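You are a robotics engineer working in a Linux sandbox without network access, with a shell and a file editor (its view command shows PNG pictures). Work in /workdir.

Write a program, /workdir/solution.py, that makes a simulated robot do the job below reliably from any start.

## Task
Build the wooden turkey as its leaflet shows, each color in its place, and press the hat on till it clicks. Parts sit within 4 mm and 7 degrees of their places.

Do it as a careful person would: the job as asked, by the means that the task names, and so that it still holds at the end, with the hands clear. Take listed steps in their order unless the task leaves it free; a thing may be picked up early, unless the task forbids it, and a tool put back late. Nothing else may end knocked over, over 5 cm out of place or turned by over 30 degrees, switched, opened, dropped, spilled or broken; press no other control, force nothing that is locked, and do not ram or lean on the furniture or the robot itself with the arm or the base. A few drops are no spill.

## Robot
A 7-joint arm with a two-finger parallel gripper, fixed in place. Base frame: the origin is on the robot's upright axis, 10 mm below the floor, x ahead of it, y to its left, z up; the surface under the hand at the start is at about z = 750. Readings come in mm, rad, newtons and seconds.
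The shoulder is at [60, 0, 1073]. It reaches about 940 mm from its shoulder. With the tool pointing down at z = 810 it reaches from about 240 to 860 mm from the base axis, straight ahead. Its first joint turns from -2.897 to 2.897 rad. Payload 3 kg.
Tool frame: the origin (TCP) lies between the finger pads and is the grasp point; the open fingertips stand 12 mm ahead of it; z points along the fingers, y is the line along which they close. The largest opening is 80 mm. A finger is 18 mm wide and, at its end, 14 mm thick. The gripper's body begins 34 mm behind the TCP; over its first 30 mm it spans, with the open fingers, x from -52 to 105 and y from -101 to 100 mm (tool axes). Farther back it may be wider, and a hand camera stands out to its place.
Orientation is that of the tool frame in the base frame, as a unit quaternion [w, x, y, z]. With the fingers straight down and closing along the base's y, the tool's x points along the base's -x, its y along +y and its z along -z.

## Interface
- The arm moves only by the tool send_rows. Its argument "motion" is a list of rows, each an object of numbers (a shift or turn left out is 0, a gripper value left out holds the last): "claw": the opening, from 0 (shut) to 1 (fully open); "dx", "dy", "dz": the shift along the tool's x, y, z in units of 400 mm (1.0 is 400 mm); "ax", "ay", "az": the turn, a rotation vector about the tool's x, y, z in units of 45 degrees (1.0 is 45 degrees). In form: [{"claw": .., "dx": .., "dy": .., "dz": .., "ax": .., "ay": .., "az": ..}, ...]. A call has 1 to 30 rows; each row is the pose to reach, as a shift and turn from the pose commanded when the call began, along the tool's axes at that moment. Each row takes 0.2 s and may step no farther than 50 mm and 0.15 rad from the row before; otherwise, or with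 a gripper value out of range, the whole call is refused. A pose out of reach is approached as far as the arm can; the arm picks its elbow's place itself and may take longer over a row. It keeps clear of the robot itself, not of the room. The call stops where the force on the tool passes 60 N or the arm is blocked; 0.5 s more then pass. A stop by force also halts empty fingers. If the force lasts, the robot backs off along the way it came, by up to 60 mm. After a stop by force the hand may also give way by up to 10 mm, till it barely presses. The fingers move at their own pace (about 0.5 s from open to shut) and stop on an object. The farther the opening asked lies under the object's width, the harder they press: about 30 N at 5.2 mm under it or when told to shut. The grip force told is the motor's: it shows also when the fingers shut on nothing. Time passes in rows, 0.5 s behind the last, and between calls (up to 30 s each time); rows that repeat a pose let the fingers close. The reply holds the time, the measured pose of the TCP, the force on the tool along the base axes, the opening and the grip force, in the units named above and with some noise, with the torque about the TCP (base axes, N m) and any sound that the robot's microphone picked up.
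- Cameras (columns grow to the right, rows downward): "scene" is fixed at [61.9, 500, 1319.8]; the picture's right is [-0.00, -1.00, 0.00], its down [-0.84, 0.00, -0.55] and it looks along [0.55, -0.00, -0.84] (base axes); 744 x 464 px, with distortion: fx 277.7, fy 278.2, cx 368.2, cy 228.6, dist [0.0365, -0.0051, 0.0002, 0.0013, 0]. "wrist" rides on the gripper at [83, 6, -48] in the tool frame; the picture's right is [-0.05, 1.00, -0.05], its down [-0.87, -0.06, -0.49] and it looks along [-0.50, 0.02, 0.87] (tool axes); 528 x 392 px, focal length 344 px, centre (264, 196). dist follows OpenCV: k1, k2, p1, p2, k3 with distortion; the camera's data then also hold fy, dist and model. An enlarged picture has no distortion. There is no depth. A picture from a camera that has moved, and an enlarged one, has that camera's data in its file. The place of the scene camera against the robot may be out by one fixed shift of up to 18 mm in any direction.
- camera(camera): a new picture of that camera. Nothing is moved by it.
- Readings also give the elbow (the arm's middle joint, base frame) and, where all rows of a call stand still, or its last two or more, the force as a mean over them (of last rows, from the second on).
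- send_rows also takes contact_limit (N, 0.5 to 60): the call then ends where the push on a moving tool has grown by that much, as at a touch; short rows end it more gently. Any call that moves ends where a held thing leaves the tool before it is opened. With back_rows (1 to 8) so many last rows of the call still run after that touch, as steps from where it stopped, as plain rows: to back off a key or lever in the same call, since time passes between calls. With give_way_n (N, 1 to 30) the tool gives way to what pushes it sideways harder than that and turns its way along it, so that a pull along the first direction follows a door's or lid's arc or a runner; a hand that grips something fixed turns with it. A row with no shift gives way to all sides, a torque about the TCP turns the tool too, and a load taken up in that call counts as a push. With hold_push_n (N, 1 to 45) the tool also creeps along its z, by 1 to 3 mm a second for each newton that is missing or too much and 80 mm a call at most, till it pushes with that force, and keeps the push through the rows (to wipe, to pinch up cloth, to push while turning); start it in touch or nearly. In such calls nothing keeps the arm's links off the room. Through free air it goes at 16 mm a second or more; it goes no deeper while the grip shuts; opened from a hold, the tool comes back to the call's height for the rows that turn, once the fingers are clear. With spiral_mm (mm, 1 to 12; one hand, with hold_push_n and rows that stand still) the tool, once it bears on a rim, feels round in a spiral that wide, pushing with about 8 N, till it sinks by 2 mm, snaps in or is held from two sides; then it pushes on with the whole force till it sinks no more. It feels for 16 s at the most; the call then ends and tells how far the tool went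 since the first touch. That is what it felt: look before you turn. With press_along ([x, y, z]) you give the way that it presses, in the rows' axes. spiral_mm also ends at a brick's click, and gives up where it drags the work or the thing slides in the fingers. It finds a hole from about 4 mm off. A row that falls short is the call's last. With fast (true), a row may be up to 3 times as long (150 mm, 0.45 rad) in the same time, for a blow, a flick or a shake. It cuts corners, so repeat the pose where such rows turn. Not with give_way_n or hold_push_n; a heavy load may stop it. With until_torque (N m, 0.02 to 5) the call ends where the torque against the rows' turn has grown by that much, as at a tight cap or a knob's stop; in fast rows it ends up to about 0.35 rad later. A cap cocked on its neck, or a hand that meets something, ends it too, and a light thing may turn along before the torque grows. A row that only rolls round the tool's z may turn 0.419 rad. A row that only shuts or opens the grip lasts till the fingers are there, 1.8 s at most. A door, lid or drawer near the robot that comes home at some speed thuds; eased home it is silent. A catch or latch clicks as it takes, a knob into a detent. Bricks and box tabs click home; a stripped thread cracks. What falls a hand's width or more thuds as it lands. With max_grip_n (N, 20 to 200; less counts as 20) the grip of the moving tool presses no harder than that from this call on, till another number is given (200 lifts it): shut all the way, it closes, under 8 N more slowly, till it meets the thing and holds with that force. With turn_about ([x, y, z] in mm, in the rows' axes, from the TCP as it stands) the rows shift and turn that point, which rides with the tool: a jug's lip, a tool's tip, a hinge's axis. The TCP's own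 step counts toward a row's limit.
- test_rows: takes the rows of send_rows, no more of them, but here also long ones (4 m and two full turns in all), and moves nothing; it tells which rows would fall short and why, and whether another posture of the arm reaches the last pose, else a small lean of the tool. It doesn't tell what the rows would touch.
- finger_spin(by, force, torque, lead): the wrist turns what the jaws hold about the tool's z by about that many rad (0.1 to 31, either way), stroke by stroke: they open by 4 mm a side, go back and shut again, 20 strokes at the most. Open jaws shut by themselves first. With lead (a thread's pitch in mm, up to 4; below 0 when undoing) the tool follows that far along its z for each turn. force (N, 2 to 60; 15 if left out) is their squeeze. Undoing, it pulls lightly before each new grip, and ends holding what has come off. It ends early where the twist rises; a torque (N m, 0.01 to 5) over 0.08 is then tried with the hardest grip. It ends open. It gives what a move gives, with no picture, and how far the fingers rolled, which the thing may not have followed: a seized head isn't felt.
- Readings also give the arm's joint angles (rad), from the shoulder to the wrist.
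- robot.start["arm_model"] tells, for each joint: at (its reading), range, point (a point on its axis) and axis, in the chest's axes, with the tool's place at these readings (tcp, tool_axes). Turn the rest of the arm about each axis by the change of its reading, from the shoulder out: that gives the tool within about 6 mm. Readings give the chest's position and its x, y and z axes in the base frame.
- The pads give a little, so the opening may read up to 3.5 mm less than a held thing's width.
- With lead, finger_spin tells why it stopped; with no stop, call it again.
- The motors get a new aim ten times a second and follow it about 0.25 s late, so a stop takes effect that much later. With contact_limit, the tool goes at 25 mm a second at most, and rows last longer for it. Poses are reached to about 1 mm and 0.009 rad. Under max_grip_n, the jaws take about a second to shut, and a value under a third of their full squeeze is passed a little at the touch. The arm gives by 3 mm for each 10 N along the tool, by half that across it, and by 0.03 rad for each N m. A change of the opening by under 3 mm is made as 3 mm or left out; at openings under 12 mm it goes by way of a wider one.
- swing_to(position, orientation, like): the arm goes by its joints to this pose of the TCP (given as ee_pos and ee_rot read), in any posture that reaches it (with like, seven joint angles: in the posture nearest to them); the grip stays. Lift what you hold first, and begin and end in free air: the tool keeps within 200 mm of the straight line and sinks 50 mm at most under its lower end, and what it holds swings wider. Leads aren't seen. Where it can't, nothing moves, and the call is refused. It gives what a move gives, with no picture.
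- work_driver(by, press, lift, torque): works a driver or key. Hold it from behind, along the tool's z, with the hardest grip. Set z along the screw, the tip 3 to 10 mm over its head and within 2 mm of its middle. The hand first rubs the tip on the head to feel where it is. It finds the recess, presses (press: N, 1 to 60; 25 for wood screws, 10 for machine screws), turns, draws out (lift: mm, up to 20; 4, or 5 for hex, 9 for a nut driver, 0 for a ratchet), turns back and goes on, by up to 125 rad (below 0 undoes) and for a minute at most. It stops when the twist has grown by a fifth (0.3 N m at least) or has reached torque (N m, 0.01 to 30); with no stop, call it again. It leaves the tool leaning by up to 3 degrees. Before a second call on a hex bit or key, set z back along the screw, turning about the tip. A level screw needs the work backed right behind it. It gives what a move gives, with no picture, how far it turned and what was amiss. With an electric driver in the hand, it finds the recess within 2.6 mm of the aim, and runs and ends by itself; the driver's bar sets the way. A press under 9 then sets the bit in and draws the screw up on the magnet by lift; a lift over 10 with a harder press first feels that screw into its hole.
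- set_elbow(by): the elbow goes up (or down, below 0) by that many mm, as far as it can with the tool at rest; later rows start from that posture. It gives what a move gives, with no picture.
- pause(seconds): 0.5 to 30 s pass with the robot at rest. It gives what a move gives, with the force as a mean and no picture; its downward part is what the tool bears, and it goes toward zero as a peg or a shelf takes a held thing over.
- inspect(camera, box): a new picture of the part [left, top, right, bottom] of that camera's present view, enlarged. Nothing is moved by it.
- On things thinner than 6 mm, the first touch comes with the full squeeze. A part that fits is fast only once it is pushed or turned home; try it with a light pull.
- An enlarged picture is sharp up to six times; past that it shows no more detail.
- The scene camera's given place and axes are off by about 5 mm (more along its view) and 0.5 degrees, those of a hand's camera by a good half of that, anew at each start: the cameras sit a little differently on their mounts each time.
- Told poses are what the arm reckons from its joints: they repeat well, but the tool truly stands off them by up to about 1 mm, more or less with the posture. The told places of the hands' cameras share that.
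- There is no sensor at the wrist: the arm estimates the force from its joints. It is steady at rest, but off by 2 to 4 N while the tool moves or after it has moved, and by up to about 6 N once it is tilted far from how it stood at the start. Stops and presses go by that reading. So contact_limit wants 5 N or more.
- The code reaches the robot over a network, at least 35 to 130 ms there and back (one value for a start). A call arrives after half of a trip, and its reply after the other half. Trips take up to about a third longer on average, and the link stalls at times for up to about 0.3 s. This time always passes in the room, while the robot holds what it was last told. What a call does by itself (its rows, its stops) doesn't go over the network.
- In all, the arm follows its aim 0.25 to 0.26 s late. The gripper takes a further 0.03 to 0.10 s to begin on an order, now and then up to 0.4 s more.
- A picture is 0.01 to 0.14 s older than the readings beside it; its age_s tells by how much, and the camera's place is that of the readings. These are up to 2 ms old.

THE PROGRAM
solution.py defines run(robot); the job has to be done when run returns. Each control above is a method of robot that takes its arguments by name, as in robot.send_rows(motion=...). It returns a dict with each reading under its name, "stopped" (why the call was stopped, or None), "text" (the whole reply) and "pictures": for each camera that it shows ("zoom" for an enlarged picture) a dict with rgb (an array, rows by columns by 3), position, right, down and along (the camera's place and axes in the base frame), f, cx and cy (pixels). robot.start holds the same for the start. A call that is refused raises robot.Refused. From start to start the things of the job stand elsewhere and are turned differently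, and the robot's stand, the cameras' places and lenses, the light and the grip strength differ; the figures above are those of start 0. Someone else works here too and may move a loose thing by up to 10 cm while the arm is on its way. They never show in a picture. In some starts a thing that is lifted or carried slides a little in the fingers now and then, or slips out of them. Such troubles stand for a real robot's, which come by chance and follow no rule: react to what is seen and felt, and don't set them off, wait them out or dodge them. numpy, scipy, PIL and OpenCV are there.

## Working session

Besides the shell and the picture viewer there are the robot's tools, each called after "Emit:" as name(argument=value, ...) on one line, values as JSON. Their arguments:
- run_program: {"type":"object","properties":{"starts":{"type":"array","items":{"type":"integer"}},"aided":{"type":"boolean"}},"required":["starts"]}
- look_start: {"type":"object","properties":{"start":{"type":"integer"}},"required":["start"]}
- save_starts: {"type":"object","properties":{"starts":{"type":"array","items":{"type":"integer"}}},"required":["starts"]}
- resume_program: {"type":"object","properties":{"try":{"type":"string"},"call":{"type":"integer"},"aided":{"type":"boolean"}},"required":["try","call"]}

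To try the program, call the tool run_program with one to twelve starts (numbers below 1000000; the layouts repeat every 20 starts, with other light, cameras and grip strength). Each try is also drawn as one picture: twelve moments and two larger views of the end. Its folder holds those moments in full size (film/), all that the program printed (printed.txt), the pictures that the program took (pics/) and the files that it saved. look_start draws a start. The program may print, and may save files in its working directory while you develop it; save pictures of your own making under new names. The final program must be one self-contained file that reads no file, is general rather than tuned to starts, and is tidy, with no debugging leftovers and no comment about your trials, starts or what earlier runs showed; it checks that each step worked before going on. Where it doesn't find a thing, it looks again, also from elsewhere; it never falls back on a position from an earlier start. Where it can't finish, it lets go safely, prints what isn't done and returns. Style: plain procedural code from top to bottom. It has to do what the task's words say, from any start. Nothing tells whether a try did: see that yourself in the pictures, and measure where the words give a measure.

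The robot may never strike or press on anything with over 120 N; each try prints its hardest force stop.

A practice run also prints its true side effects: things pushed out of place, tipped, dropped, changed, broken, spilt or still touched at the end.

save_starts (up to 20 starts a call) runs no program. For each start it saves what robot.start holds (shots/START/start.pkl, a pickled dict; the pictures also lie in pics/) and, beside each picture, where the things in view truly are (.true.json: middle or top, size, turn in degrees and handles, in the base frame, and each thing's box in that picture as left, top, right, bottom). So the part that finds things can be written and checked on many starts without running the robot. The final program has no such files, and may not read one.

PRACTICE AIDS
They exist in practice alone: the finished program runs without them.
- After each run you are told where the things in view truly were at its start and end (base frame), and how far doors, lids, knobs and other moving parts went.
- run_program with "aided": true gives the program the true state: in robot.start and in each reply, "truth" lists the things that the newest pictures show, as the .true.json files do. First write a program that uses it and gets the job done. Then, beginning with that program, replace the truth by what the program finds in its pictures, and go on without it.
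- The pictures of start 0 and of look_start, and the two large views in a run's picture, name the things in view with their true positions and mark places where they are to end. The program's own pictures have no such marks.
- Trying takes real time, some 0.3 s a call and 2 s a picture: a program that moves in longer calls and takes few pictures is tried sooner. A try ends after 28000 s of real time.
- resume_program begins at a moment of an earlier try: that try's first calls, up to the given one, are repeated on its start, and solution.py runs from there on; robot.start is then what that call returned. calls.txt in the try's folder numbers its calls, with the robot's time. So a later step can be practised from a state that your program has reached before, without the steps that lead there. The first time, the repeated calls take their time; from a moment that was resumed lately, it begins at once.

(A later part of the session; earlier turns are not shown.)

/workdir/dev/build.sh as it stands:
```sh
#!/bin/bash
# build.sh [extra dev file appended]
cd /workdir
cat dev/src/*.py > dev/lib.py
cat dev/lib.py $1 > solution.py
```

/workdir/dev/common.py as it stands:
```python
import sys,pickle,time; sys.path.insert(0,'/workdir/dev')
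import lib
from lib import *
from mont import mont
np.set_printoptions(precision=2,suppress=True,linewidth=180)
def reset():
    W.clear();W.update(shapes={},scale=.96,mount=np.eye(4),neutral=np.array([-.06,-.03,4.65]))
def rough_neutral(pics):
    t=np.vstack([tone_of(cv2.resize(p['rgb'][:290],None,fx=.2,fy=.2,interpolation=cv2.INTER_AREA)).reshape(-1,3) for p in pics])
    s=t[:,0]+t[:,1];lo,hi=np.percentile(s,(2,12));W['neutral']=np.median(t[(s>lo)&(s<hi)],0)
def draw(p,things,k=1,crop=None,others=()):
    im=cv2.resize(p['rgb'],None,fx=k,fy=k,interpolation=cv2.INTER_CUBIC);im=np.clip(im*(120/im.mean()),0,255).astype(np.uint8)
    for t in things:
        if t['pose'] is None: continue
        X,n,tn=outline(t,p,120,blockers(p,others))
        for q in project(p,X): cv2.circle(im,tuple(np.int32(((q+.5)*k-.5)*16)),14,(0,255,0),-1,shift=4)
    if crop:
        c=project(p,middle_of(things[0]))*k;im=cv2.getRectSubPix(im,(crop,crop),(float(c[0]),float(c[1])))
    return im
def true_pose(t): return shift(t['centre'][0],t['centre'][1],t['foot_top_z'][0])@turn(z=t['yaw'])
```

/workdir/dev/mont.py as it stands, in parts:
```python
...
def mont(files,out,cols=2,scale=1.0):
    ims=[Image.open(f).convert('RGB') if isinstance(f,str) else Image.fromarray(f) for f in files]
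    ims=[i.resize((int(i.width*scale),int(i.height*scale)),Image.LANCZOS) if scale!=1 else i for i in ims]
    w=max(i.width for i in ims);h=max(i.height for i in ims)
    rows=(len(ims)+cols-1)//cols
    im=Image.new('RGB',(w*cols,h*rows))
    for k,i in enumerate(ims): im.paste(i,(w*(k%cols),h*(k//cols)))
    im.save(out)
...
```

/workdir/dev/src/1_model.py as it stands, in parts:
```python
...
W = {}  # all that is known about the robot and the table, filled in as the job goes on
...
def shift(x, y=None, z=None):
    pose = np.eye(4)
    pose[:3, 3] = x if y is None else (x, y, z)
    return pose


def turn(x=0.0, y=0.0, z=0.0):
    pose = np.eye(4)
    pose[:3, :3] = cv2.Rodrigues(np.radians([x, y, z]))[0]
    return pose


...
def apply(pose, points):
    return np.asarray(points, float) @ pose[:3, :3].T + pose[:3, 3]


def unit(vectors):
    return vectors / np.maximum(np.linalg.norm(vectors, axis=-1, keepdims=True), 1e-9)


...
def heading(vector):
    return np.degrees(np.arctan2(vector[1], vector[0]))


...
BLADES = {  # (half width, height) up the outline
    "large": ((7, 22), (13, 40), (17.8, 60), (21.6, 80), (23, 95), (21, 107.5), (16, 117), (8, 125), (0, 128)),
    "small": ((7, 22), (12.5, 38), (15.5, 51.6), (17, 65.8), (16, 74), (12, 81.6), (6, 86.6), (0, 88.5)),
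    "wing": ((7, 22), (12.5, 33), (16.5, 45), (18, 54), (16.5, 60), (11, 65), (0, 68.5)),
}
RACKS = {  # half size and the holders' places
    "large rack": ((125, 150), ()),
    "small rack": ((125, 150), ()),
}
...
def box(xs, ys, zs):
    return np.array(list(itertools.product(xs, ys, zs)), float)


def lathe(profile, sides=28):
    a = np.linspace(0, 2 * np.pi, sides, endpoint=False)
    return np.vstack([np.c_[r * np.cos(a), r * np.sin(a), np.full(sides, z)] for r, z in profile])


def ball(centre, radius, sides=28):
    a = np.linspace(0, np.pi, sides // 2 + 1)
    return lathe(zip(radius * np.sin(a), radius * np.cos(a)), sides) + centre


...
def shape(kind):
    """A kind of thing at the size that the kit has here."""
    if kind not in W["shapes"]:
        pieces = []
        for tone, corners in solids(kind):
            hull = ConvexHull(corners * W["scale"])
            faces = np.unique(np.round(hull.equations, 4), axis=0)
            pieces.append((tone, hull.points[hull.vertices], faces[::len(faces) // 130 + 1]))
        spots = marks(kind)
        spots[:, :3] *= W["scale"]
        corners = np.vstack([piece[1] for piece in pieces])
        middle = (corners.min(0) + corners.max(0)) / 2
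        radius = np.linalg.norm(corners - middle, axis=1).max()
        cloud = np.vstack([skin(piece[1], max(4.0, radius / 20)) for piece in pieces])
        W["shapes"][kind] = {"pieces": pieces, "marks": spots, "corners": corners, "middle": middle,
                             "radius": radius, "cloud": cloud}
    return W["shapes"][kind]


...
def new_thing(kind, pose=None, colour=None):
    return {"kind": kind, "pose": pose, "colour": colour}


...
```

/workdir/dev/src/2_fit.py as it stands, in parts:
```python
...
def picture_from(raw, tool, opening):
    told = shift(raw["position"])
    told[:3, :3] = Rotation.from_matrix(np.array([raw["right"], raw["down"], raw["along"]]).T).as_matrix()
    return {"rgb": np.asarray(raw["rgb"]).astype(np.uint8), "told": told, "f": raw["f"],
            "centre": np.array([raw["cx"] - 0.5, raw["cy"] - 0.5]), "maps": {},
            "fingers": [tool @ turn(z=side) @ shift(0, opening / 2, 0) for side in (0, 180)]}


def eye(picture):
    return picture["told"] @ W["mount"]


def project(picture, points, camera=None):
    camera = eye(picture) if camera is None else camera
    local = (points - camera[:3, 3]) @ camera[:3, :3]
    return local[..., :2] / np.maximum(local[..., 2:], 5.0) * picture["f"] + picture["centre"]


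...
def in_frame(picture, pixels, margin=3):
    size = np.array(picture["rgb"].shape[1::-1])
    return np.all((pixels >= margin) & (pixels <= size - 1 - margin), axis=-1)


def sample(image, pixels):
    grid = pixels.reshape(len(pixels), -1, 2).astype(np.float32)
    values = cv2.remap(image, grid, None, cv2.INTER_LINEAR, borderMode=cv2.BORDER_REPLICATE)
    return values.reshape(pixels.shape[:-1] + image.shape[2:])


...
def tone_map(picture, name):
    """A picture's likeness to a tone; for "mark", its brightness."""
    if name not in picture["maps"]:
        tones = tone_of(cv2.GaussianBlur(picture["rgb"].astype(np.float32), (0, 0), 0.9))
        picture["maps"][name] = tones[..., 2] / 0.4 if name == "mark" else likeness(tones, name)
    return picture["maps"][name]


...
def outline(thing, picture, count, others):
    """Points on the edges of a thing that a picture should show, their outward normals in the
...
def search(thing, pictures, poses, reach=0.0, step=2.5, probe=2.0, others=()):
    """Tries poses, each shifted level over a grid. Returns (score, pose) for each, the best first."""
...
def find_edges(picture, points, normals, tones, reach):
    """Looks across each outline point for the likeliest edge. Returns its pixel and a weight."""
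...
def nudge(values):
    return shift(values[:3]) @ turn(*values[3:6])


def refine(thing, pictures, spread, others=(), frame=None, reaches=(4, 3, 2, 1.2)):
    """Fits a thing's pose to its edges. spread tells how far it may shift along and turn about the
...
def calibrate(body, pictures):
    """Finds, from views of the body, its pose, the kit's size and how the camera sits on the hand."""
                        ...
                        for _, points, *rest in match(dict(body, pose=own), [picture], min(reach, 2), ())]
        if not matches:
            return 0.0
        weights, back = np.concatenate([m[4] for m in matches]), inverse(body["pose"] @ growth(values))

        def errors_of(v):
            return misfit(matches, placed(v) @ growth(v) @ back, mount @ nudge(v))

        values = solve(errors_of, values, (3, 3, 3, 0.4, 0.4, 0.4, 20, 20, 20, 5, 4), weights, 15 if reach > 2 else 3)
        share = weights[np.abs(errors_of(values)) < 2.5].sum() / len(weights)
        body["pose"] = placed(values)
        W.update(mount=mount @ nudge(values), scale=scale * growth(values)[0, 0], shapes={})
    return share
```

```bash
cd /workdir && cat dev/mont.py && cat > dev/t_ortho.py <<'E'
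from common import *
import sys
def ortho(P,z,c,half=520,res=1.25,az=0):
    n=int(2*half/res);g=(np.arange(n)-n/2)*res
    X=np.stack(np.meshgrid(-g,-g,indexing='ij'),-1);X=np.dstack([X,np.zeros((n,n))]);X=apply(shift(c[0],c[1],z)@turn(z=az),X)
    best=np.full((n,n),-1.);im=np.zeros((n,n,3),np.uint8)
    for p in P:
        u=project(p,X);ok=in_frame(p,u)&(u[...,1]<300);w=unit(eye(p)[:3,3]-X)[...,2]*ok
        v=cv2.remap(p['rgb'],u.astype(np.float32),None,cv2.INTER_LINEAR);m=(w>best)&ok;im[m]=v[m];best[m]=w[m]
    return im
for s in (24,20):
    tr,o,_=pickle.load(open(f'runs/010_start{s}/survey.pkl','rb'));reset()
    body,w=pickle.load(open(f'dev/cal_{s}.pkl','rb'));W.update(w)
    P=[picture_from(x[2],x[1],80) for x in o[:14]]
    c=body['pose'][:3,3];im=ortho(P,c[2]+8,c,620,1.0,heading(c))[200:1000]
    cv2.imwrite(f'view/o{s}.png',im[...,::-1])
    print(s);[print('  ',t['name'],t['centre'],t['size'],t.get('yaw')) for t in tr if 'rack' in t['name'] or 'bin' in t['name'] or 'body' in t['name']]
E
python3 dev/t_ortho.py
```

```text
import sys
from PIL import Image
def mont(files,out,cols=2,scale=1.0):
    ims=[Image.open(f).convert('RGB') if isinstance(f,str) else Image.fromarray(f) for f in files]
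    ims=[i.resize((int(i.width*scale),int(i.height*scale)),Image.LANCZOS) if scale!=1 else i for i in ims]
    w=max(i.width for i in ims);h=max(i.height for i in ims)
    rows=(len(ims)+cols-1)//cols
    im=Image.new('RGB',(w*cols,h*rows))
    for k,i in enumerate(ims): im.paste(i,(w*(k%cols),h*(k//cols)))
    im.save(out)
if __name__=='__main__':
    mont(sys.argv[4:],sys.argv[1],int(sys.argv[2]),float(sys.argv[3]))
24
   turkey body [423.0, 499.0, 790.0] [232.0, 145.0, 99.0] -120.0
20
   turkey body [423.0, 423.0, 800.0] [236.0, 147.0, 100.0] 125.0
```

View /workdir/view/o24.png

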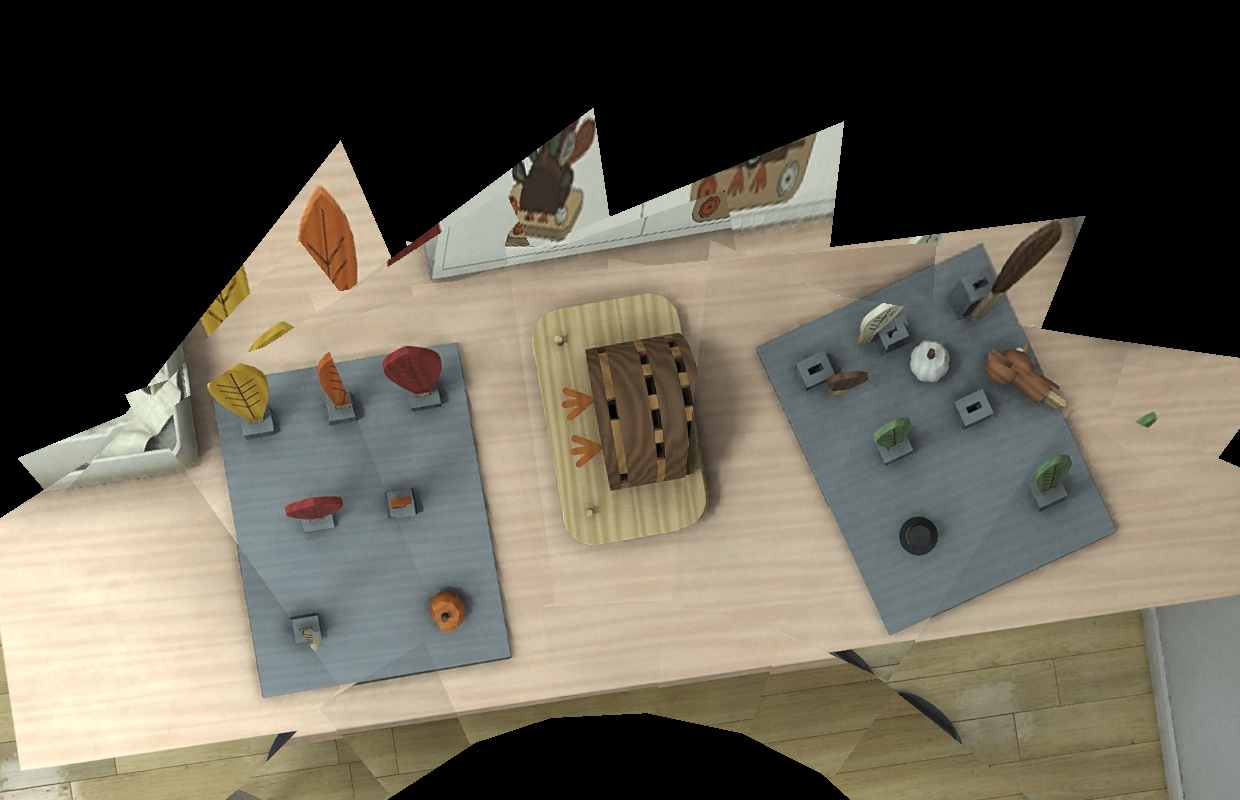

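View /workdir/start0/pics/000_scene.png

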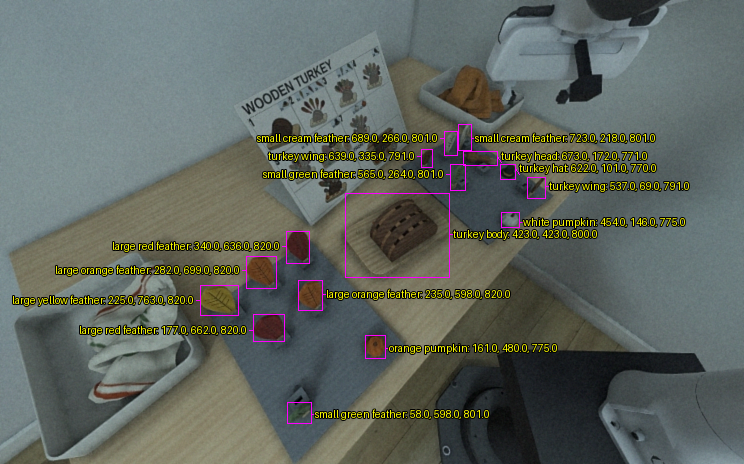

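```bash
cd /workdir && cat >> dev/common.py <<'E'
def ortho(P,F,hx,hy,res=1.0,rows=300):
    X=np.stack(np.meshgrid(np.arange(-hx,hx+1e-6,res),-np.arange(-hy,hy+1e-6,res)),-1);X=np.dstack([X,np.zeros(X.shape[:2])]);X=apply(F,X)
    best=np.full(X.shape[:2],-1.);im=np.zeros(X.shape[:2]+(3,),np.uint8)
    for p in P:
        u=project(p,X);ok=in_frame(p,u)&(u[...,1]<rows);w=unit(eye(p)[:3,3]-X)@F[:3,2]*ok
        v=cv2.remap(p['rgb'],u.astype(np.float32),None,cv2.INTER_CUBIC);m=(w>best)&ok;im[m]=v[m];best[m]=w[m]
    return im
def load(s):
    tr,o,st=pickle.load(open(f'/workdir/runs/010_start{s}/survey.pkl','rb'));reset()
    body,w=pickle.load(open(f'/workdir/dev/cal_{s}.pkl','rb'));W.update(w)
    return tr,[picture_from(x[2],x[1],80) for x in o],body
E
cat > dev/t_rack.py <<'E'
from common import *
ims=[]
for s in range(20,30):
    tr,P,body=load(s);P=P[:14]+P[14::2]
    z=body['pose'][2,3]+8*W['scale'];g=np.arange(-1000,1000,2.);X=np.dstack([*np.meshgrid(g,g),np.full((1000,1000),z)])
    num=0;den=1e-6
    for p in P:
        u=project(p,X);ok=in_frame(p,u)&(u[...,1]<300);num=num+ok*sample(tone_map(p,'rack'),u);den=den+ok
    m=(num/den>.4).astype(np.uint8);m=cv2.morphologyEx(m,cv2.MORPH_OPEN,np.ones((5,5)))
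    n,lab,st,c=cv2.connectedComponentsWithStats(m)
    for i in range(1,n):
        (x,y),(a,b),t=cv2.minAreaRect(X[lab==i][:,:2].astype(np.float32))
        if a>b:a,b,t=b,a,t+90
        if 200<a<280 and 270<b<360:
            if np.cos(np.radians(t+90-heading((x,y))))<0:t-=180
            print(s,round(W['scale'],3),np.array([x,y,a,b,t,a/W['scale'],b/W['scale']]))
            ims.append((heading((x,y))>heading(body['pose'][:3,3]),ortho(P,shift(x,y,z+16*W['scale'])@turn(z=t)@np.diag([W['scale']]*3+[1]),135,175)))
mont([i for k,i in ims if k][:5]+[i for k,i in ims if not k][:5],'view/a.png',5)
E
python3 dev/t_rack.py
```

```text
20 0.979 [595.29 198.82 252.18 318.95 -53.71 257.54 325.74]
20 0.979 [197.47 620.   251.11 318.96 -48.18 256.45 325.75]
21 0.988 [ 571.6  -115.95  254.76  321.83  -62.24  257.97  325.88]
21 0.988 [413.55 436.8  254.02 322.78 -69.73 257.22 326.84]
22 0.92 [ 630.74 -185.25  237.84  300.7   -77.33  258.55  326.88]
22 0.92 [463.89 399.07 237.46 301.57 -76.61 258.13 327.82]
23 0.983 [690.4  -63.05 253.21 320.03 -50.67 257.7  325.71]
23 0.983 [374.38 436.41 254.46 321.69 -60.02 258.97 327.4 ]
24 0.967 [650.02 281.21 249.14 316.53 -15.35 257.68 327.38]
24 0.967 [159.59 589.65 249.49 317.03 -30.53 258.04 327.9 ]
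25 0.95 [646.95 -69.49 244.68 310.47 -43.26 257.5  326.74]
25 0.95 [281.85 400.55 245.46 311.56 -57.36 258.32 327.89]
26 0.939 [577.68 155.39 244.49 305.94 -41.63 260.34 325.78]
26 0.939 [170.95 608.45 240.96 306.11 -43.92 256.58 325.96]
27 0.954 [664.84 -23.46 246.04 310.93 -57.53 257.92 325.94]
27 0.954 [341.18 457.41 246.1  312.17 -57.8  257.98 327.24]
28 0.994 [586.62 180.27 257.12 323.43 -33.54 258.73 325.46]
28 0.994 [133.92 562.82 256.49 324.19 -40.87 258.09 326.22]
29 0.975 [ 445.01 -452.65  253.36  317.47  -94.67  259.98  325.76]
29 0.975 [484.34 120.63 251.91 319.33 -83.29 258.49 327.67]
```

View /workdir/view/a.png

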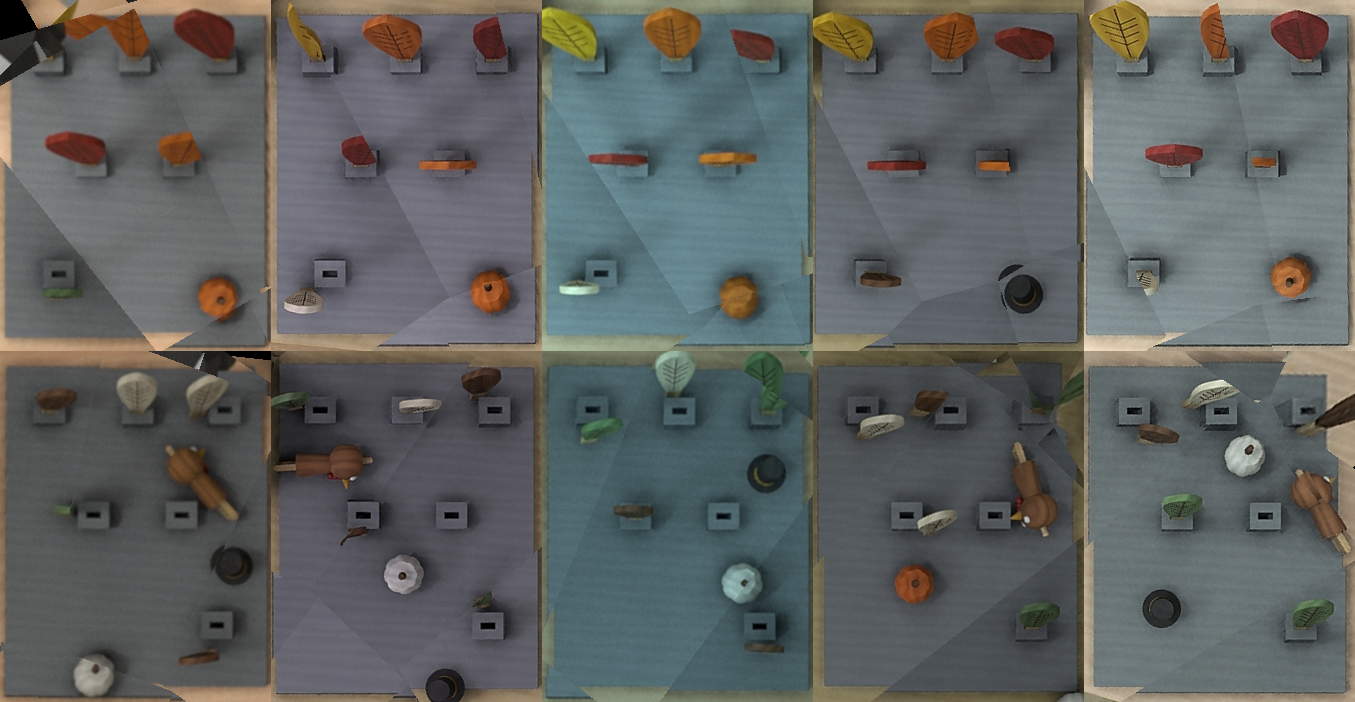

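```bash
cd /workdir && python3 - <<'E'
import re
f='dev/src/1_model.py';s=open(f).read()
s=s.replace('''    "large rack": ((125, 150), ()),
    "small rack": ((125, 150), ()),''','''    "large rack": ((128.5, 162.5), ((-87, 115), (0, 115), (87, 115), (-44, 11), (44, 11), (-76, -98))),
    "small rack": ((128.5, 162.5), ((-87, 115), (0, 115), (87, 115), (-44, 11), (44, 11), (80, -100))),''')
open(f,'w').write(s)
E
dev/build.sh; cat > dev/t_tour.py <<'E'
from common import *
tr,o=pickle.load(open('runs/007_start9/tour.pkl','rb'));reset()
P=[picture_from(x[2],x[1],80) for x in o]
for t in tr: print(t['name'],t['centre'],t['size'],t['yaw'],t['foot_top_z'],{k:v for k,v in t.items() if k not in ('name','centre','size','yaw','foot_top_z','box','top')})
rough_neutral(P[16:56]);W['table tone']=(.15,.25,.2)
b=[t for t in tr if 'body' in t['name']][0]
body=new_thing('body',true_pose(b));print(calibrate(body,P[:16]),W['scale'],W['mount'][:3,3],body['pose'][:3,3],W['neutral'])
pickle.dump((body,dict(W,shapes={})),open('dev/cal_9.pkl','wb'))
mont([p['rgb'] for p in P[52:56]+P[44:46]+P[40:42]+P[46:47]],'view/a.png',3)
E
python3 dev/t_tour.py
```

```text
turkey body [439.0, -167.0, 788.0] [235.0, 147.0, 100.0] 15.0 [738.0, 838.0] {'tilt': 0}
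large orange feather [502.0, 80.0, 808.0] [45.0, 6.0, 125.0] -83.0 [746.0, 871.0] {'tilt': 2}
large orange feather [599.0, 135.0, 808.0] [45.0, 6.0, 125.0] -83.0 [746.0, 871.0] {'tilt': 2}
large yellow feather [589.0, 219.0, 808.0] [45.0, 6.0, 125.0] -83.0 [746.0, 871.0] {'tilt': 2}
large red feather [492.0, 166.0, 808.0] [45.0, 6.0, 125.0] -83.0 [746.0, 871.0] {'tilt': 2}
large red feather [609.0, 50.0, 808.0] [45.0, 6.0, 125.0] -83.0 [746.0, 871.0] {'tilt': 2}
small green feather [579.0, -458.0, 789.0] [33.0, 6.0, 87.0] 71.0 [746.0, 833.0] {'tilt': 0}
small cream feather [566.0, -348.0, 789.0] [33.0, 6.0, 87.0] 66.0 [746.0, 833.0] {'tilt': 0}
small cream feather [325.0, -534.0, 789.0] [33.0, 6.0, 87.0] 85.0 [746.0, 833.0] {'tilt': 0}
small green feather [541.0, -522.0, 789.0] [33.0, 6.0, 87.0] 71.0 [746.0, 833.0] {'tilt': 0}
turkey wing [380.0, 183.0, 780.0] [35.0, 6.0, 67.0] 97.0 [746.0, 813.0] {'tilt': 0}
turkey wing [484.0, -403.0, 780.0] [35.0, 6.0, 67.0] 103.0 [746.0, 813.0] {'tilt': 0}
turkey head [329.0, -430.0, 758.0] [35.0, 44.0, 96.0] 146.0 [724.0, 791.0] {'tilt': 83}
white pumpkin [507.0, -478.0, 764.0] [39.0, 39.0, 35.0] 89.0 [746.0, 781.0] {'tilt': 0}
orange pumpkin [359.0, 54.0, 764.0] [39.0, 39.0, 35.0] -21.0 [746.0, 781.0] {'tilt': 0}
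turkey hat [462.0, -603.0, 751.0] [39.0, 39.0, 25.0] 135.0 [738.0, 764.0] {'tilt': 0}
0.95105636 0.961591244589556 [ 1.74 -0.34  3.27] [ 438.94 -168.17  739.19] [-0.05 -0.1   4.7 ]
```

View /workdir/view/a.png

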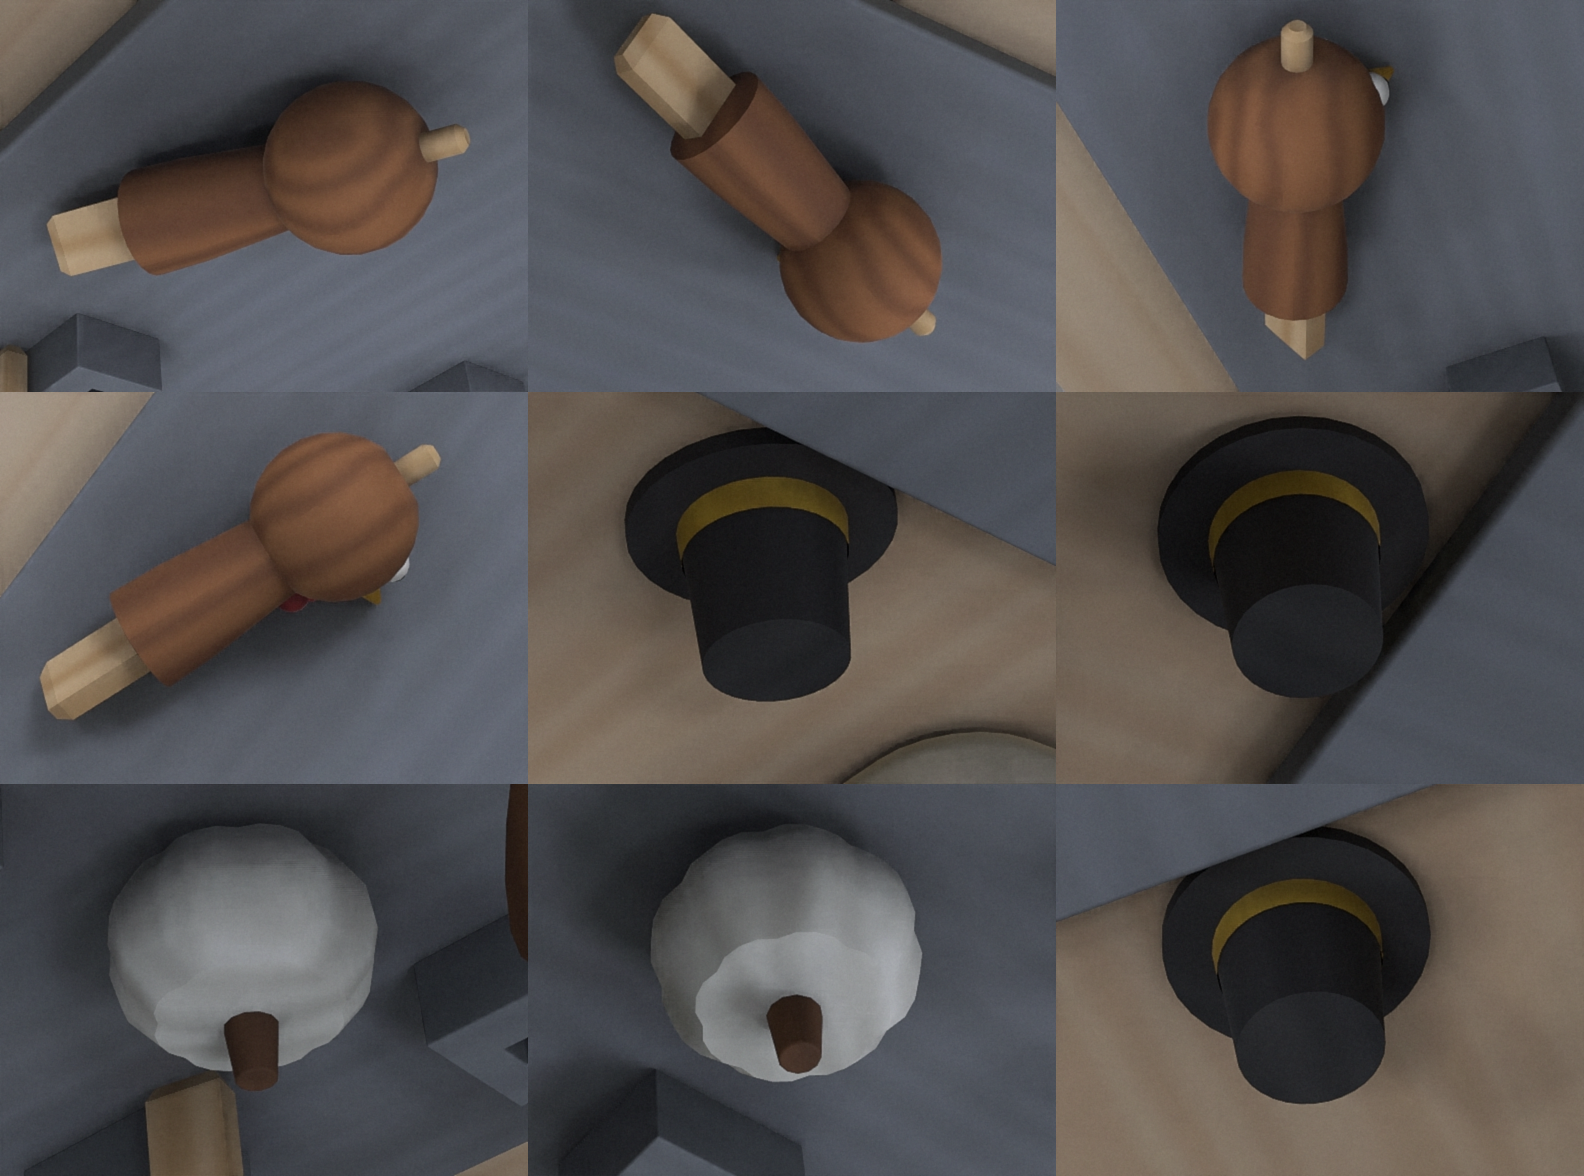

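```bash
cd /workdir && cat > dev/t_shape.py <<'E'
from common import *
from scipy.optimize import least_squares
import inspect
tr,o=pickle.load(open('runs/007_start9/tour.pkl','rb'));reset()
P=[picture_from(x[2],x[1],80) for x in o]
rough_neutral(P[16:56]);W['table tone']=(.15,.25,.2);W['scale']=.9785
exec(inspect.getsource(lib.calibrate).replace('(3, 3, 3, 0.4, 0.4, 0.4, 20, 20, 20, 5, 4)','(3,3,6,.4,.4,.4,20,20,20,5,.001)'))
b=[t for t in tr if 'body' in t['name']][0]
body=new_thing('body',true_pose(b));print(calibrate(body,P[:16]),W['scale'],W['mount'][:3,3],body['pose'][:3,3])
pickle.dump((body,dict(W,shapes={})),open('dev/cal_9.pkl','wb'))
orig=lib.solids
def sd(pix,e):
    h=cv2.convexHull(pix.astype(np.float32),returnPoints=False)[:,0];a=pix[h];d=unit(np.roll(a,-1,0)-a);n=d[:,::-1]*(1,-1)
    return ((e[:,None]-a)*n).sum(2).max(1)
def fit(items,fn,x0,sig,names):
    x=np.array(x0,float);x0=x.copy()
    for reach in (3,2,1.2,1):
        lib.solids=lambda k:fn(x);W['shapes'].clear()
        M=[]
        for t,ps,sp in items:
            t['pose'],q=refine(t,ps,sp,frame=t['pose'],reaches=(reach,reach))
            for p in ps:
                X,n,tn=outline(t,p,200,[])
                if len(X)>3: e,w=find_edges(p,X,n,tn,reach);M.append((t,p,e,w,tn))
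        def res(v):
            r=[(v[:len(x)]-x0)/sig]
            S=fn(v[:len(x)]);dv=v[len(x):].reshape(-1,6)
            for (t0,_,sp),d in zip(items,dv):
                r.append(d/np.array(sp))
                for t,p,e,w,tn in M:
                    if t is not t0: continue
                    D=np.full(len(e),99.)
                    for tone,c in S:
                        k=tn==(t['colour'] if tone=='own' else tone)
                        if k.any():
                            z=sd(project(p,apply(t['pose']@nudge(d),c*W['scale'])),e[k]);D[k]=np.where(abs(z)<abs(D[k]),z,D[k])
                    r.append(D*np.sqrt(w))
            return np.concatenate(r)
        R=least_squares(res,np.r_[x,np.zeros(6*len(items))],loss='cauchy',f_scale=1.5,diff_step=None,x_scale=1,max_nfev=15,jac=lambda v:np.stack([(res(v+.02*e)-res(v))/.02 for e in np.eye(len(v))],1))
        x=R.x[:len(x)]
        for (t,_,_),d in zip(items,R.x[len(x):].reshape(-1,6)): t['pose']=t['pose']@nudge(d)
    print(items[0][0]['kind'],dict(zip(names.split(),np.round(x,2).tolist())),np.median(abs(R.fun)),[t['pose'][:3,3] for t,_,_ in items],q)
    lib.solids=lambda k:fn(x);W['shapes'].clear()
    return [draw(p,[t]) for t,ps,_ in items for p in ps]
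def T(n,i=0): return true_pose([t for t in tr if n in t['name']][i])
tab=lambda w=7,t=3,c=1.3,h=22:("pale", np.vstack([box((-w, w), (-t, t), (c, h)), box((-w+c, w-c), (-t+c, t-c), (0,))]))
if __name__=='__main__':
    ims=[]
    z0=body['pose'][2,3]
    hat=new_thing('hat',T('hat'),'black');hat['pose'][2,3]=z0
    ims+=fit([(hat,P[44:48],(5,5,.01,.01,.01,.01))],lambda x:[("own", lathe(((x[0], 0), (x[0], x[1])))), ("own", lathe(((x[2], x[3]), (x[4], x[5])))),("yellow", lathe(((x[6], x[1]), (x[7], x[3]))))],[20,3,12.3,8,10.5,26,13,12.7],2,'rb hb r1 h1 r2 h2 ry0 ry1')[:2]
    pk=new_thing('pumpkin',T('white'),'white');pk['pose'][2,3]=z0+8*W['scale']
    ims+=fit([(pk,P[40:44],(5,5,.01,.01,.01,.01))],lambda x:[("own", lathe(((x[0], 0), (x[1], 4.5), (x[2], 10), (x[3], 16), (x[4], 21.5), (x[5], x[6])))),("dark", lathe(((x[7], x[6]), (x[8], x[9])), 12))],[13,17.5,19.6,19.6,17.5,13.5,26,4,3,36],2,'r0 r1 r2 r3 r4 r5 h rs0 rs1 hs')[:1]
    lib.solids=orig;W['shapes'].clear()
    h=new_thing('head',None,'brown')
    ps=[shift(329,-430,759)@turn(z=a)@turn(x=84)@turn(z=r)@shift(0,0,-48) for a in range(0,360,10) for r in (-45,45,135,225)]
    r=search(h,P[52:56],ps,10,2);h['pose']=r[0][1];print([round(x[0],2) for x in r[:4]])
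    h['pose'],q=refine(h,P[52:56],(5,5,5,15,15,15));print(q,h['pose'])
    ims+=fit([(h,P[52:56],(3,3,3,5,5,15))],lambda x:[("own", ball((0, 0, x[0]), x[1])), ("own", lathe(((x[2], x[7]), (x[3], 58)))), tab(x[8],x[9],x[10],x[7]),("pale", lathe(((x[4], 89), (x[4], x[5]-1), (x[6], x[5])), 12))]+orig('head')[4:],[72,18,11.5,9.5,3,99,2,22,7,3,1.3],2,'zb rb rn0 rn1 rp hp rp1 tab w t c')
    mont(ims[1:],'view/a.png',3)
E
python3 dev/t_shape.py
```

```text
0.95104676 0.9784999905727241 [ 1.81 -0.34 -0.71] [ 438.94 -168.2   737.63]
hat {'rb': 19.89, 'hb': -0.8, 'r1': 12.18, 'h1': 9.89, 'r2': 10.96, 'h2': 22.07, 'ry0': 12.46, 'ry1': 11.76} 1.20658422062079 [array([ 461.66, -603.02,  741.05])] 0.7253555
pumpkin {'r0': 11.84, 'r1': 16.76, 'r2': 19.31, 'r3': 19.47, 'r4': 16.82, 'r5': 13.16, 'h': 26.22, 'rs0': 4.0, 'rs1': 3.0, 'hs': 36.0} 1.6029031783181273 [array([ 506.51, -477.66,  745.48])] 0.5370174
[np.float64(0.5), np.float64(0.45), np.float64(0.44), np.float64(0.42)]
0.77635044 [[  -0.55   -0.72    0.42  306.01]
 [   0.36    0.25    0.9  -470.21]
 [  -0.76    0.64    0.12  754.51]
 [   0.      0.      0.      1.  ]]
head {'zb': 73.56, 'rb': 17.96, 'rn0': 12.18, 'rn1': 9.6, 'rp': 3.0, 'hp': 99.0, 'rp1': 2.0, 'tab': 24.42, 'w': 7.52, 't': 2.0, 'c': 2.87} 0.6996720249335191 [array([ 305.15, -471.66,  754.59])] 0.8381877
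```

View /workdir/view/a.png

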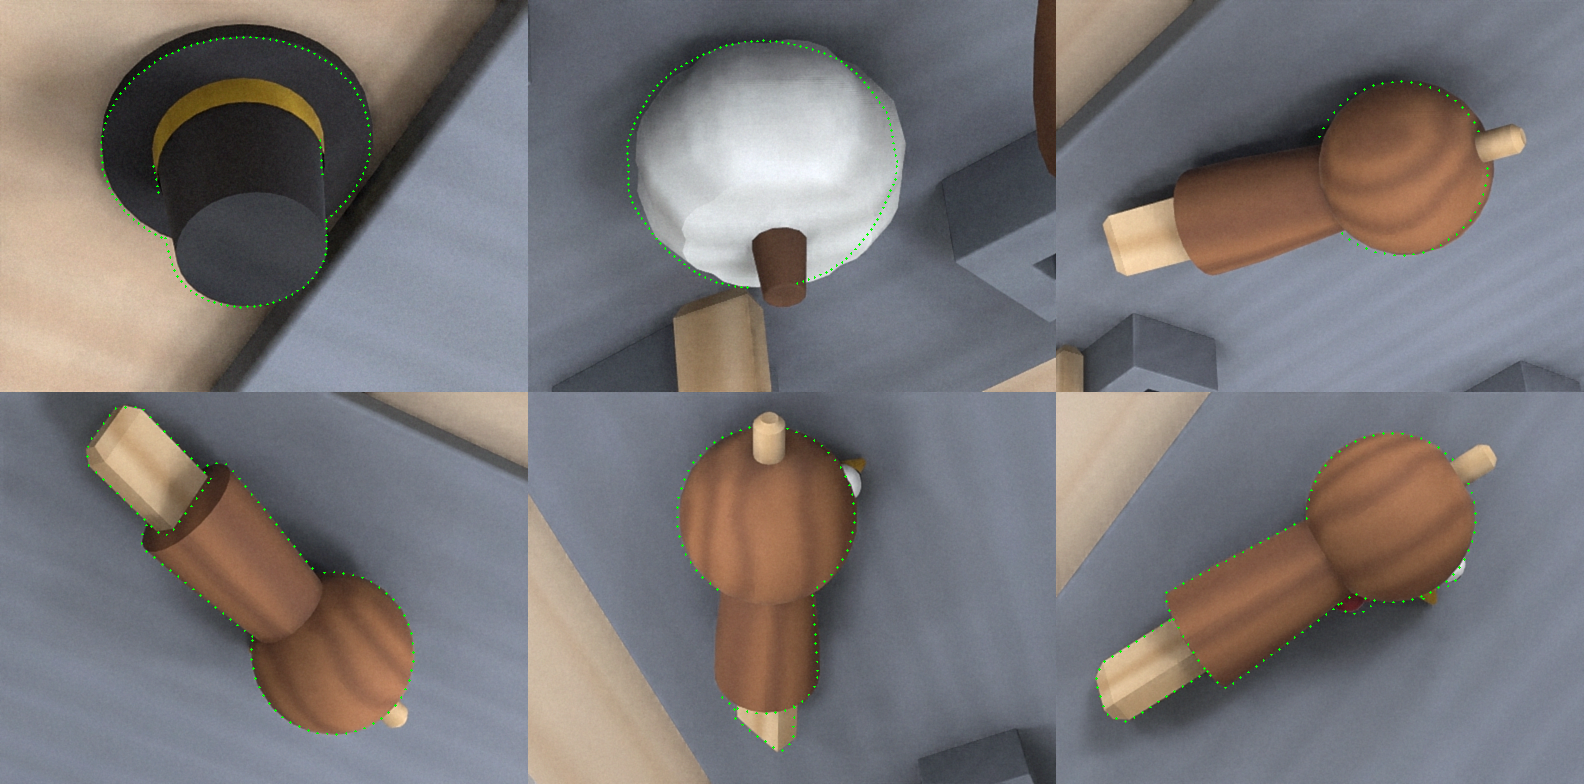

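```bash
cd /workdir && python3 - <<'E'
f='dev/src/1_model.py';s=open(f).read()
s=s.replace('''            pieces.append((tone, hull.points[hull.vertices], faces[::len(faces) // 130 + 1]))''','''            if len(faces) > 90:
                ways = np.unique(np.round(ball((0, 0, 0), 1, 16), 4), axis=0)
                faces = np.c_[ways, -(hull.points @ ways.T).max(0)]
            pieces.append((tone, hull.points[hull.vertices], faces))''')
open(f,'w').write(s)
f='dev/t_shape.py';s=open(f).read()
s=s.replace("dv=v[len(x):].reshape(-1,6)","dv=v[len(x):].reshape(-1,6)*[np.array(i[2])>.1 for i in items]")
s=s.replace("zip(items,R.x[len(x):].reshape(-1,6))","zip(items,R.x[len(x):].reshape(-1,6)*[np.array(i[2])>.1 for i in items])")
open(f,'w').write(s)
E
dev/build.sh; python3 dev/t_shape.py
```

```text
0.95104676 0.9784999905727241 [ 1.81 -0.34 -0.71] [ 438.94 -168.2   737.63]
hat {'rb': 19.91, 'hb': 2.86, 'r1': 12.82, 'h1': 7.61, 'r2': 10.98, 'h2': 25.56, 'ry0': 12.53, 'ry1': 10.99} 1.1727680261472995 [array([ 461.61, -603.04,  737.63])] 0.68546784
pumpkin {'r0': 11.8, 'r1': 16.72, 'r2': 19.31, 'r3': 19.52, 'r4': 16.68, 'r5': 13.02, 'h': 26.37, 'rs0': 3.23, 'rs1': 3.77, 'hs': 34.99} 1.5316747894732523 [array([ 506.47, -477.68,  745.46])] 0.5337949
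[np.float64(0.46), np.float64(0.42), np.float64(0.41), np.float64(0.4)]
0.73500156 [[  -0.54   -0.73    0.42  305.99]
 [   0.35    0.25    0.9  -470.27]
 [  -0.76    0.63    0.12  754.73]
 [   0.      0.      0.      1.  ]]
head {'zb': 73.61, 'rb': 17.94, 'rn0': 12.16, 'rn1': 9.67, 'rp': 3.02, 'hp': 99.1, 'rp1': 1.84, 'tab': 24.5, 'w': 7.26, 't': 2.49, 'c': 2.9} 0.8005237141490464 [array([ 305.19, -471.74,  754.51])] 0.8059071
```

View /workdir/view/a.png

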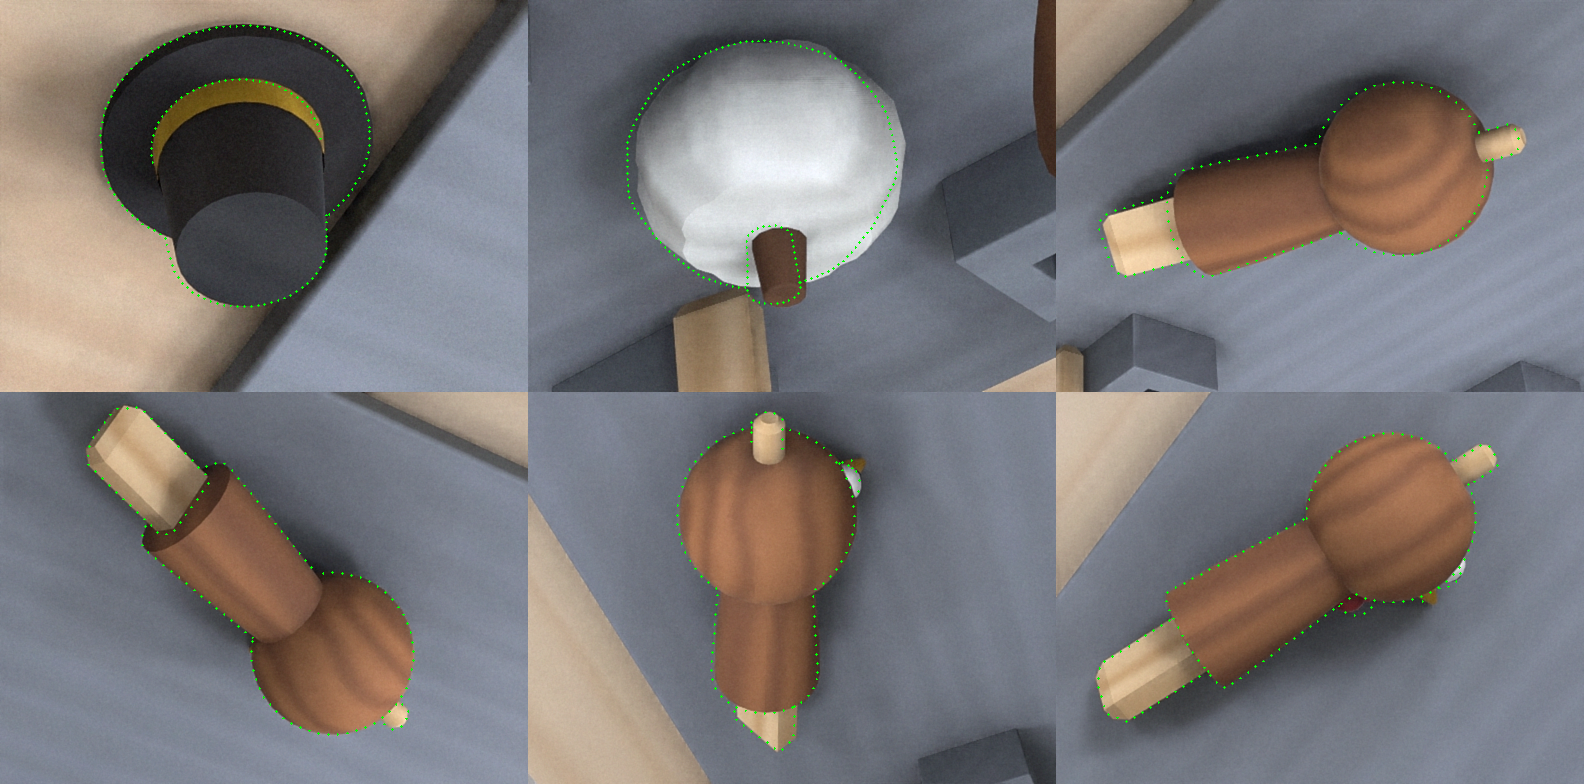

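```bash
cd /workdir && python3 - <<'E'
f='dev/t_shape.py';s=open(f).read()
s=s.replace("    x=np.array(x0,float);x0=x.copy()","    x=np.r_[x0,0,0].astype(float);x0=x.copy();M0=W['mount'].copy();names+=' mx my'")
s=s.replace("            r=[(v[:len(x)]-x0)/sig]","            r=[(v[:len(x)]-x0)/sig];W['mount']=M0@shift(v[len(x)-2],v[len(x)-1],0)")
s=s.replace("        x=R.x[:len(x)]\n","        x=R.x[:len(x)];res(R.x)\n")
s=s.replace("tab=lambda w=7,t=3,c=1.3,h=22:(\"pale\", np.vstack([box((-w, w), (-t, t), (c, h)), box((-w+c, w-c), (-t+c, t-c), (0,))]))","tab=lambda w=7,t=3,c=1.3,h=22,cx=1.3,cy=1.3:(\"pale\", np.vstack([box((-w, w), (-t, t), (c, h)), box((-w+cx, w-cx), (-t+cy, t-cy), (0,))]))")
s=s.replace("tab(x[8],x[9],x[10],x[7])","tab(x[8],x[9],x[10],x[7],x[11],x[12])").replace("[72,18,11.5,9.5,3,99,2,22,7,3,1.3],2,'zb rb rn0 rn1 rp hp rp1 tab w t c'","[73.6,18,12,9.5,3,99,2,24,7,3,2.5,1.5,1.3],2,'zb rb rn0 rn1 rp hp rp1 tab w t c cx cy'")
s=s.replace("    mont(ims[1:],'view/a.png',3)","""    ims=[ims[1],ims[2],ims[3],ims[4]]
    for kind,its in (('large',(('red',16,'red'),('yellow',20,'yellow'))),('small',(('cream',36,'cream'),('cream',48,'cream'))),('wing',(('wing',32,'dark'),))):
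        lib.solids=orig;W['shapes'].clear();items=[]
        for n,i,col in its:
            c=[true_pose(t) for t in tr if n in t['name']];p=min(c,key=lambda p:np.linalg.norm(project(P[i+1],p[:3,3]+[0,0,40])-[264,196]));p[2,3]=z0+8*W['scale']
            items.append((new_thing(kind,p,col),P[i:i+4],(3,3,.01,3,3,3)))
        B=np.array(BLADES[kind],float);n=len(B)
        ims+=fit(items,lambda x:[("own",np.vstack([box((-w,w),(-x[n],x[n]),(z,)) for w,z in zip([*x[:n-1],0],[x[n+4],*B[1:-1,1],x[n-1]])])),tab(*x[n+1:n+7])],[*B[:-1,0],B[-1,1],3,7,3,2.5,23,1.5,1.3],1,' '.join(f'z{z}' for z in B[:,1])+' T w t c h cx cy')[:2]
    mont(ims[:9],'view/a.png',3)""")
open(f,'w').write(s)
E
python3 dev/t_shape.py
```

```text
0.95104676 0.9784999905727241 [ 1.81 -0.34 -0.71] [ 438.94 -168.2   737.63]
hat {'rb': 20.03, 'hb': 0.83, 'r1': 12.02, 'h1': 7.8, 'r2': 10.48, 'h2': 23.9, 'ry0': 12.93, 'ry1': 11.67, 'mx': -0.58, 'my': -1.49} 0.6986614275695078 [array([ 461.6 , -603.05,  737.64])] 0.69707596
pumpkin {'r0': 12.34, 'r1': 16.41, 'r2': 19.57, 'r3': 19.66, 'r4': 17.07, 'r5': 12.19, 'h': 26.87, 'rs0': 3.98, 'rs1': 2.95, 'hs': 35.58, 'mx': 0.12, 'my': 1.38} 1.3281036217926387 [array([ 506.65, -477.64,  745.44])] 0.5477777
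[np.float64(0.47), np.float64(0.43), np.float64(0.42), np.float64(0.41)]
0.72311187 [[  -0.55   -0.73    0.42  305.92]
 [   0.35    0.25    0.9  -470.45]
 [  -0.76    0.64    0.12  754.67]
 [   0.      0.      0.      1.  ]]
head {'zb': 73.35, 'rb': 17.95, 'rn0': 12.11, 'rn1': 9.66, 'rp': 3.06, 'hp': 98.46, 'rp1': 2.32, 'tab': 24.18, 'w': 7.03, 't': 2.83, 'c': 3.06, 'cx': 1.6, 'cy': 2.83, 'mx': 0.3, 'my': 0.7} 0.5801874688950868 [array([ 305.52, -471.94,  755.05])] 0.8652944
large {'z22.0': 6.73, 'z40.0': 11.87, 'z60.0': 17.69, 'z80.0': 21.87, 'z95.0': 22.91, 'z107.5': 21.04, 'z117.0': 14.41, 'z125.0': 5.21, 'z128.0': 128.02, 'T': 2.93, 'w': 6.96, 't': 3.26, 'c': -5.51, 'h': 23.29, 'cx': 1.5, 'cy': 1.3, 'mx': -0.08, 'my': -0.32} 0.6124940746101588 [array([489.77, 165.53, 745.47]), array([587.07, 218.55, 745.47])] 0.79557353
small {'z22.0': 7.1, 'z38.0': 11.24, 'z51.6': 14.95, 'z65.8': 16.99, 'z74.0': 16.53, 'z81.6': 12.83, 'z86.6': 7.74, 'z88.5': 90.6, 'T': 2.97, 'w': 7.06, 't': 3.11, 'c': 2.88, 'h': 23.71, 'cx': 1.88, 'cy': 1.78, 'mx': -0.12, 'my': 0.17} 0.4083901505774947 [array([ 566.7 , -348.23,  745.46]), array([ 325.22, -534.14,  745.46])] 0.9092091
wing {'z22.0': 6.78, 'z33.0': 11.28, 'z45.0': 16.16, 'z54.0': 17.88, 'z60.0': 16.91, 'z65.0': 12.32, 'z68.5': 70.89, 'T': 2.97, 'w': 6.93, 't': 3.2, 'c': 3.39, 'h': 23.69, 'cx': 1.7, 'cy': 1.73, 'mx': -0.19, 'my': -0.03} 0.38443939850738906 [array([ 484.38, -403.  ,  745.46])] 0.9243715
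```

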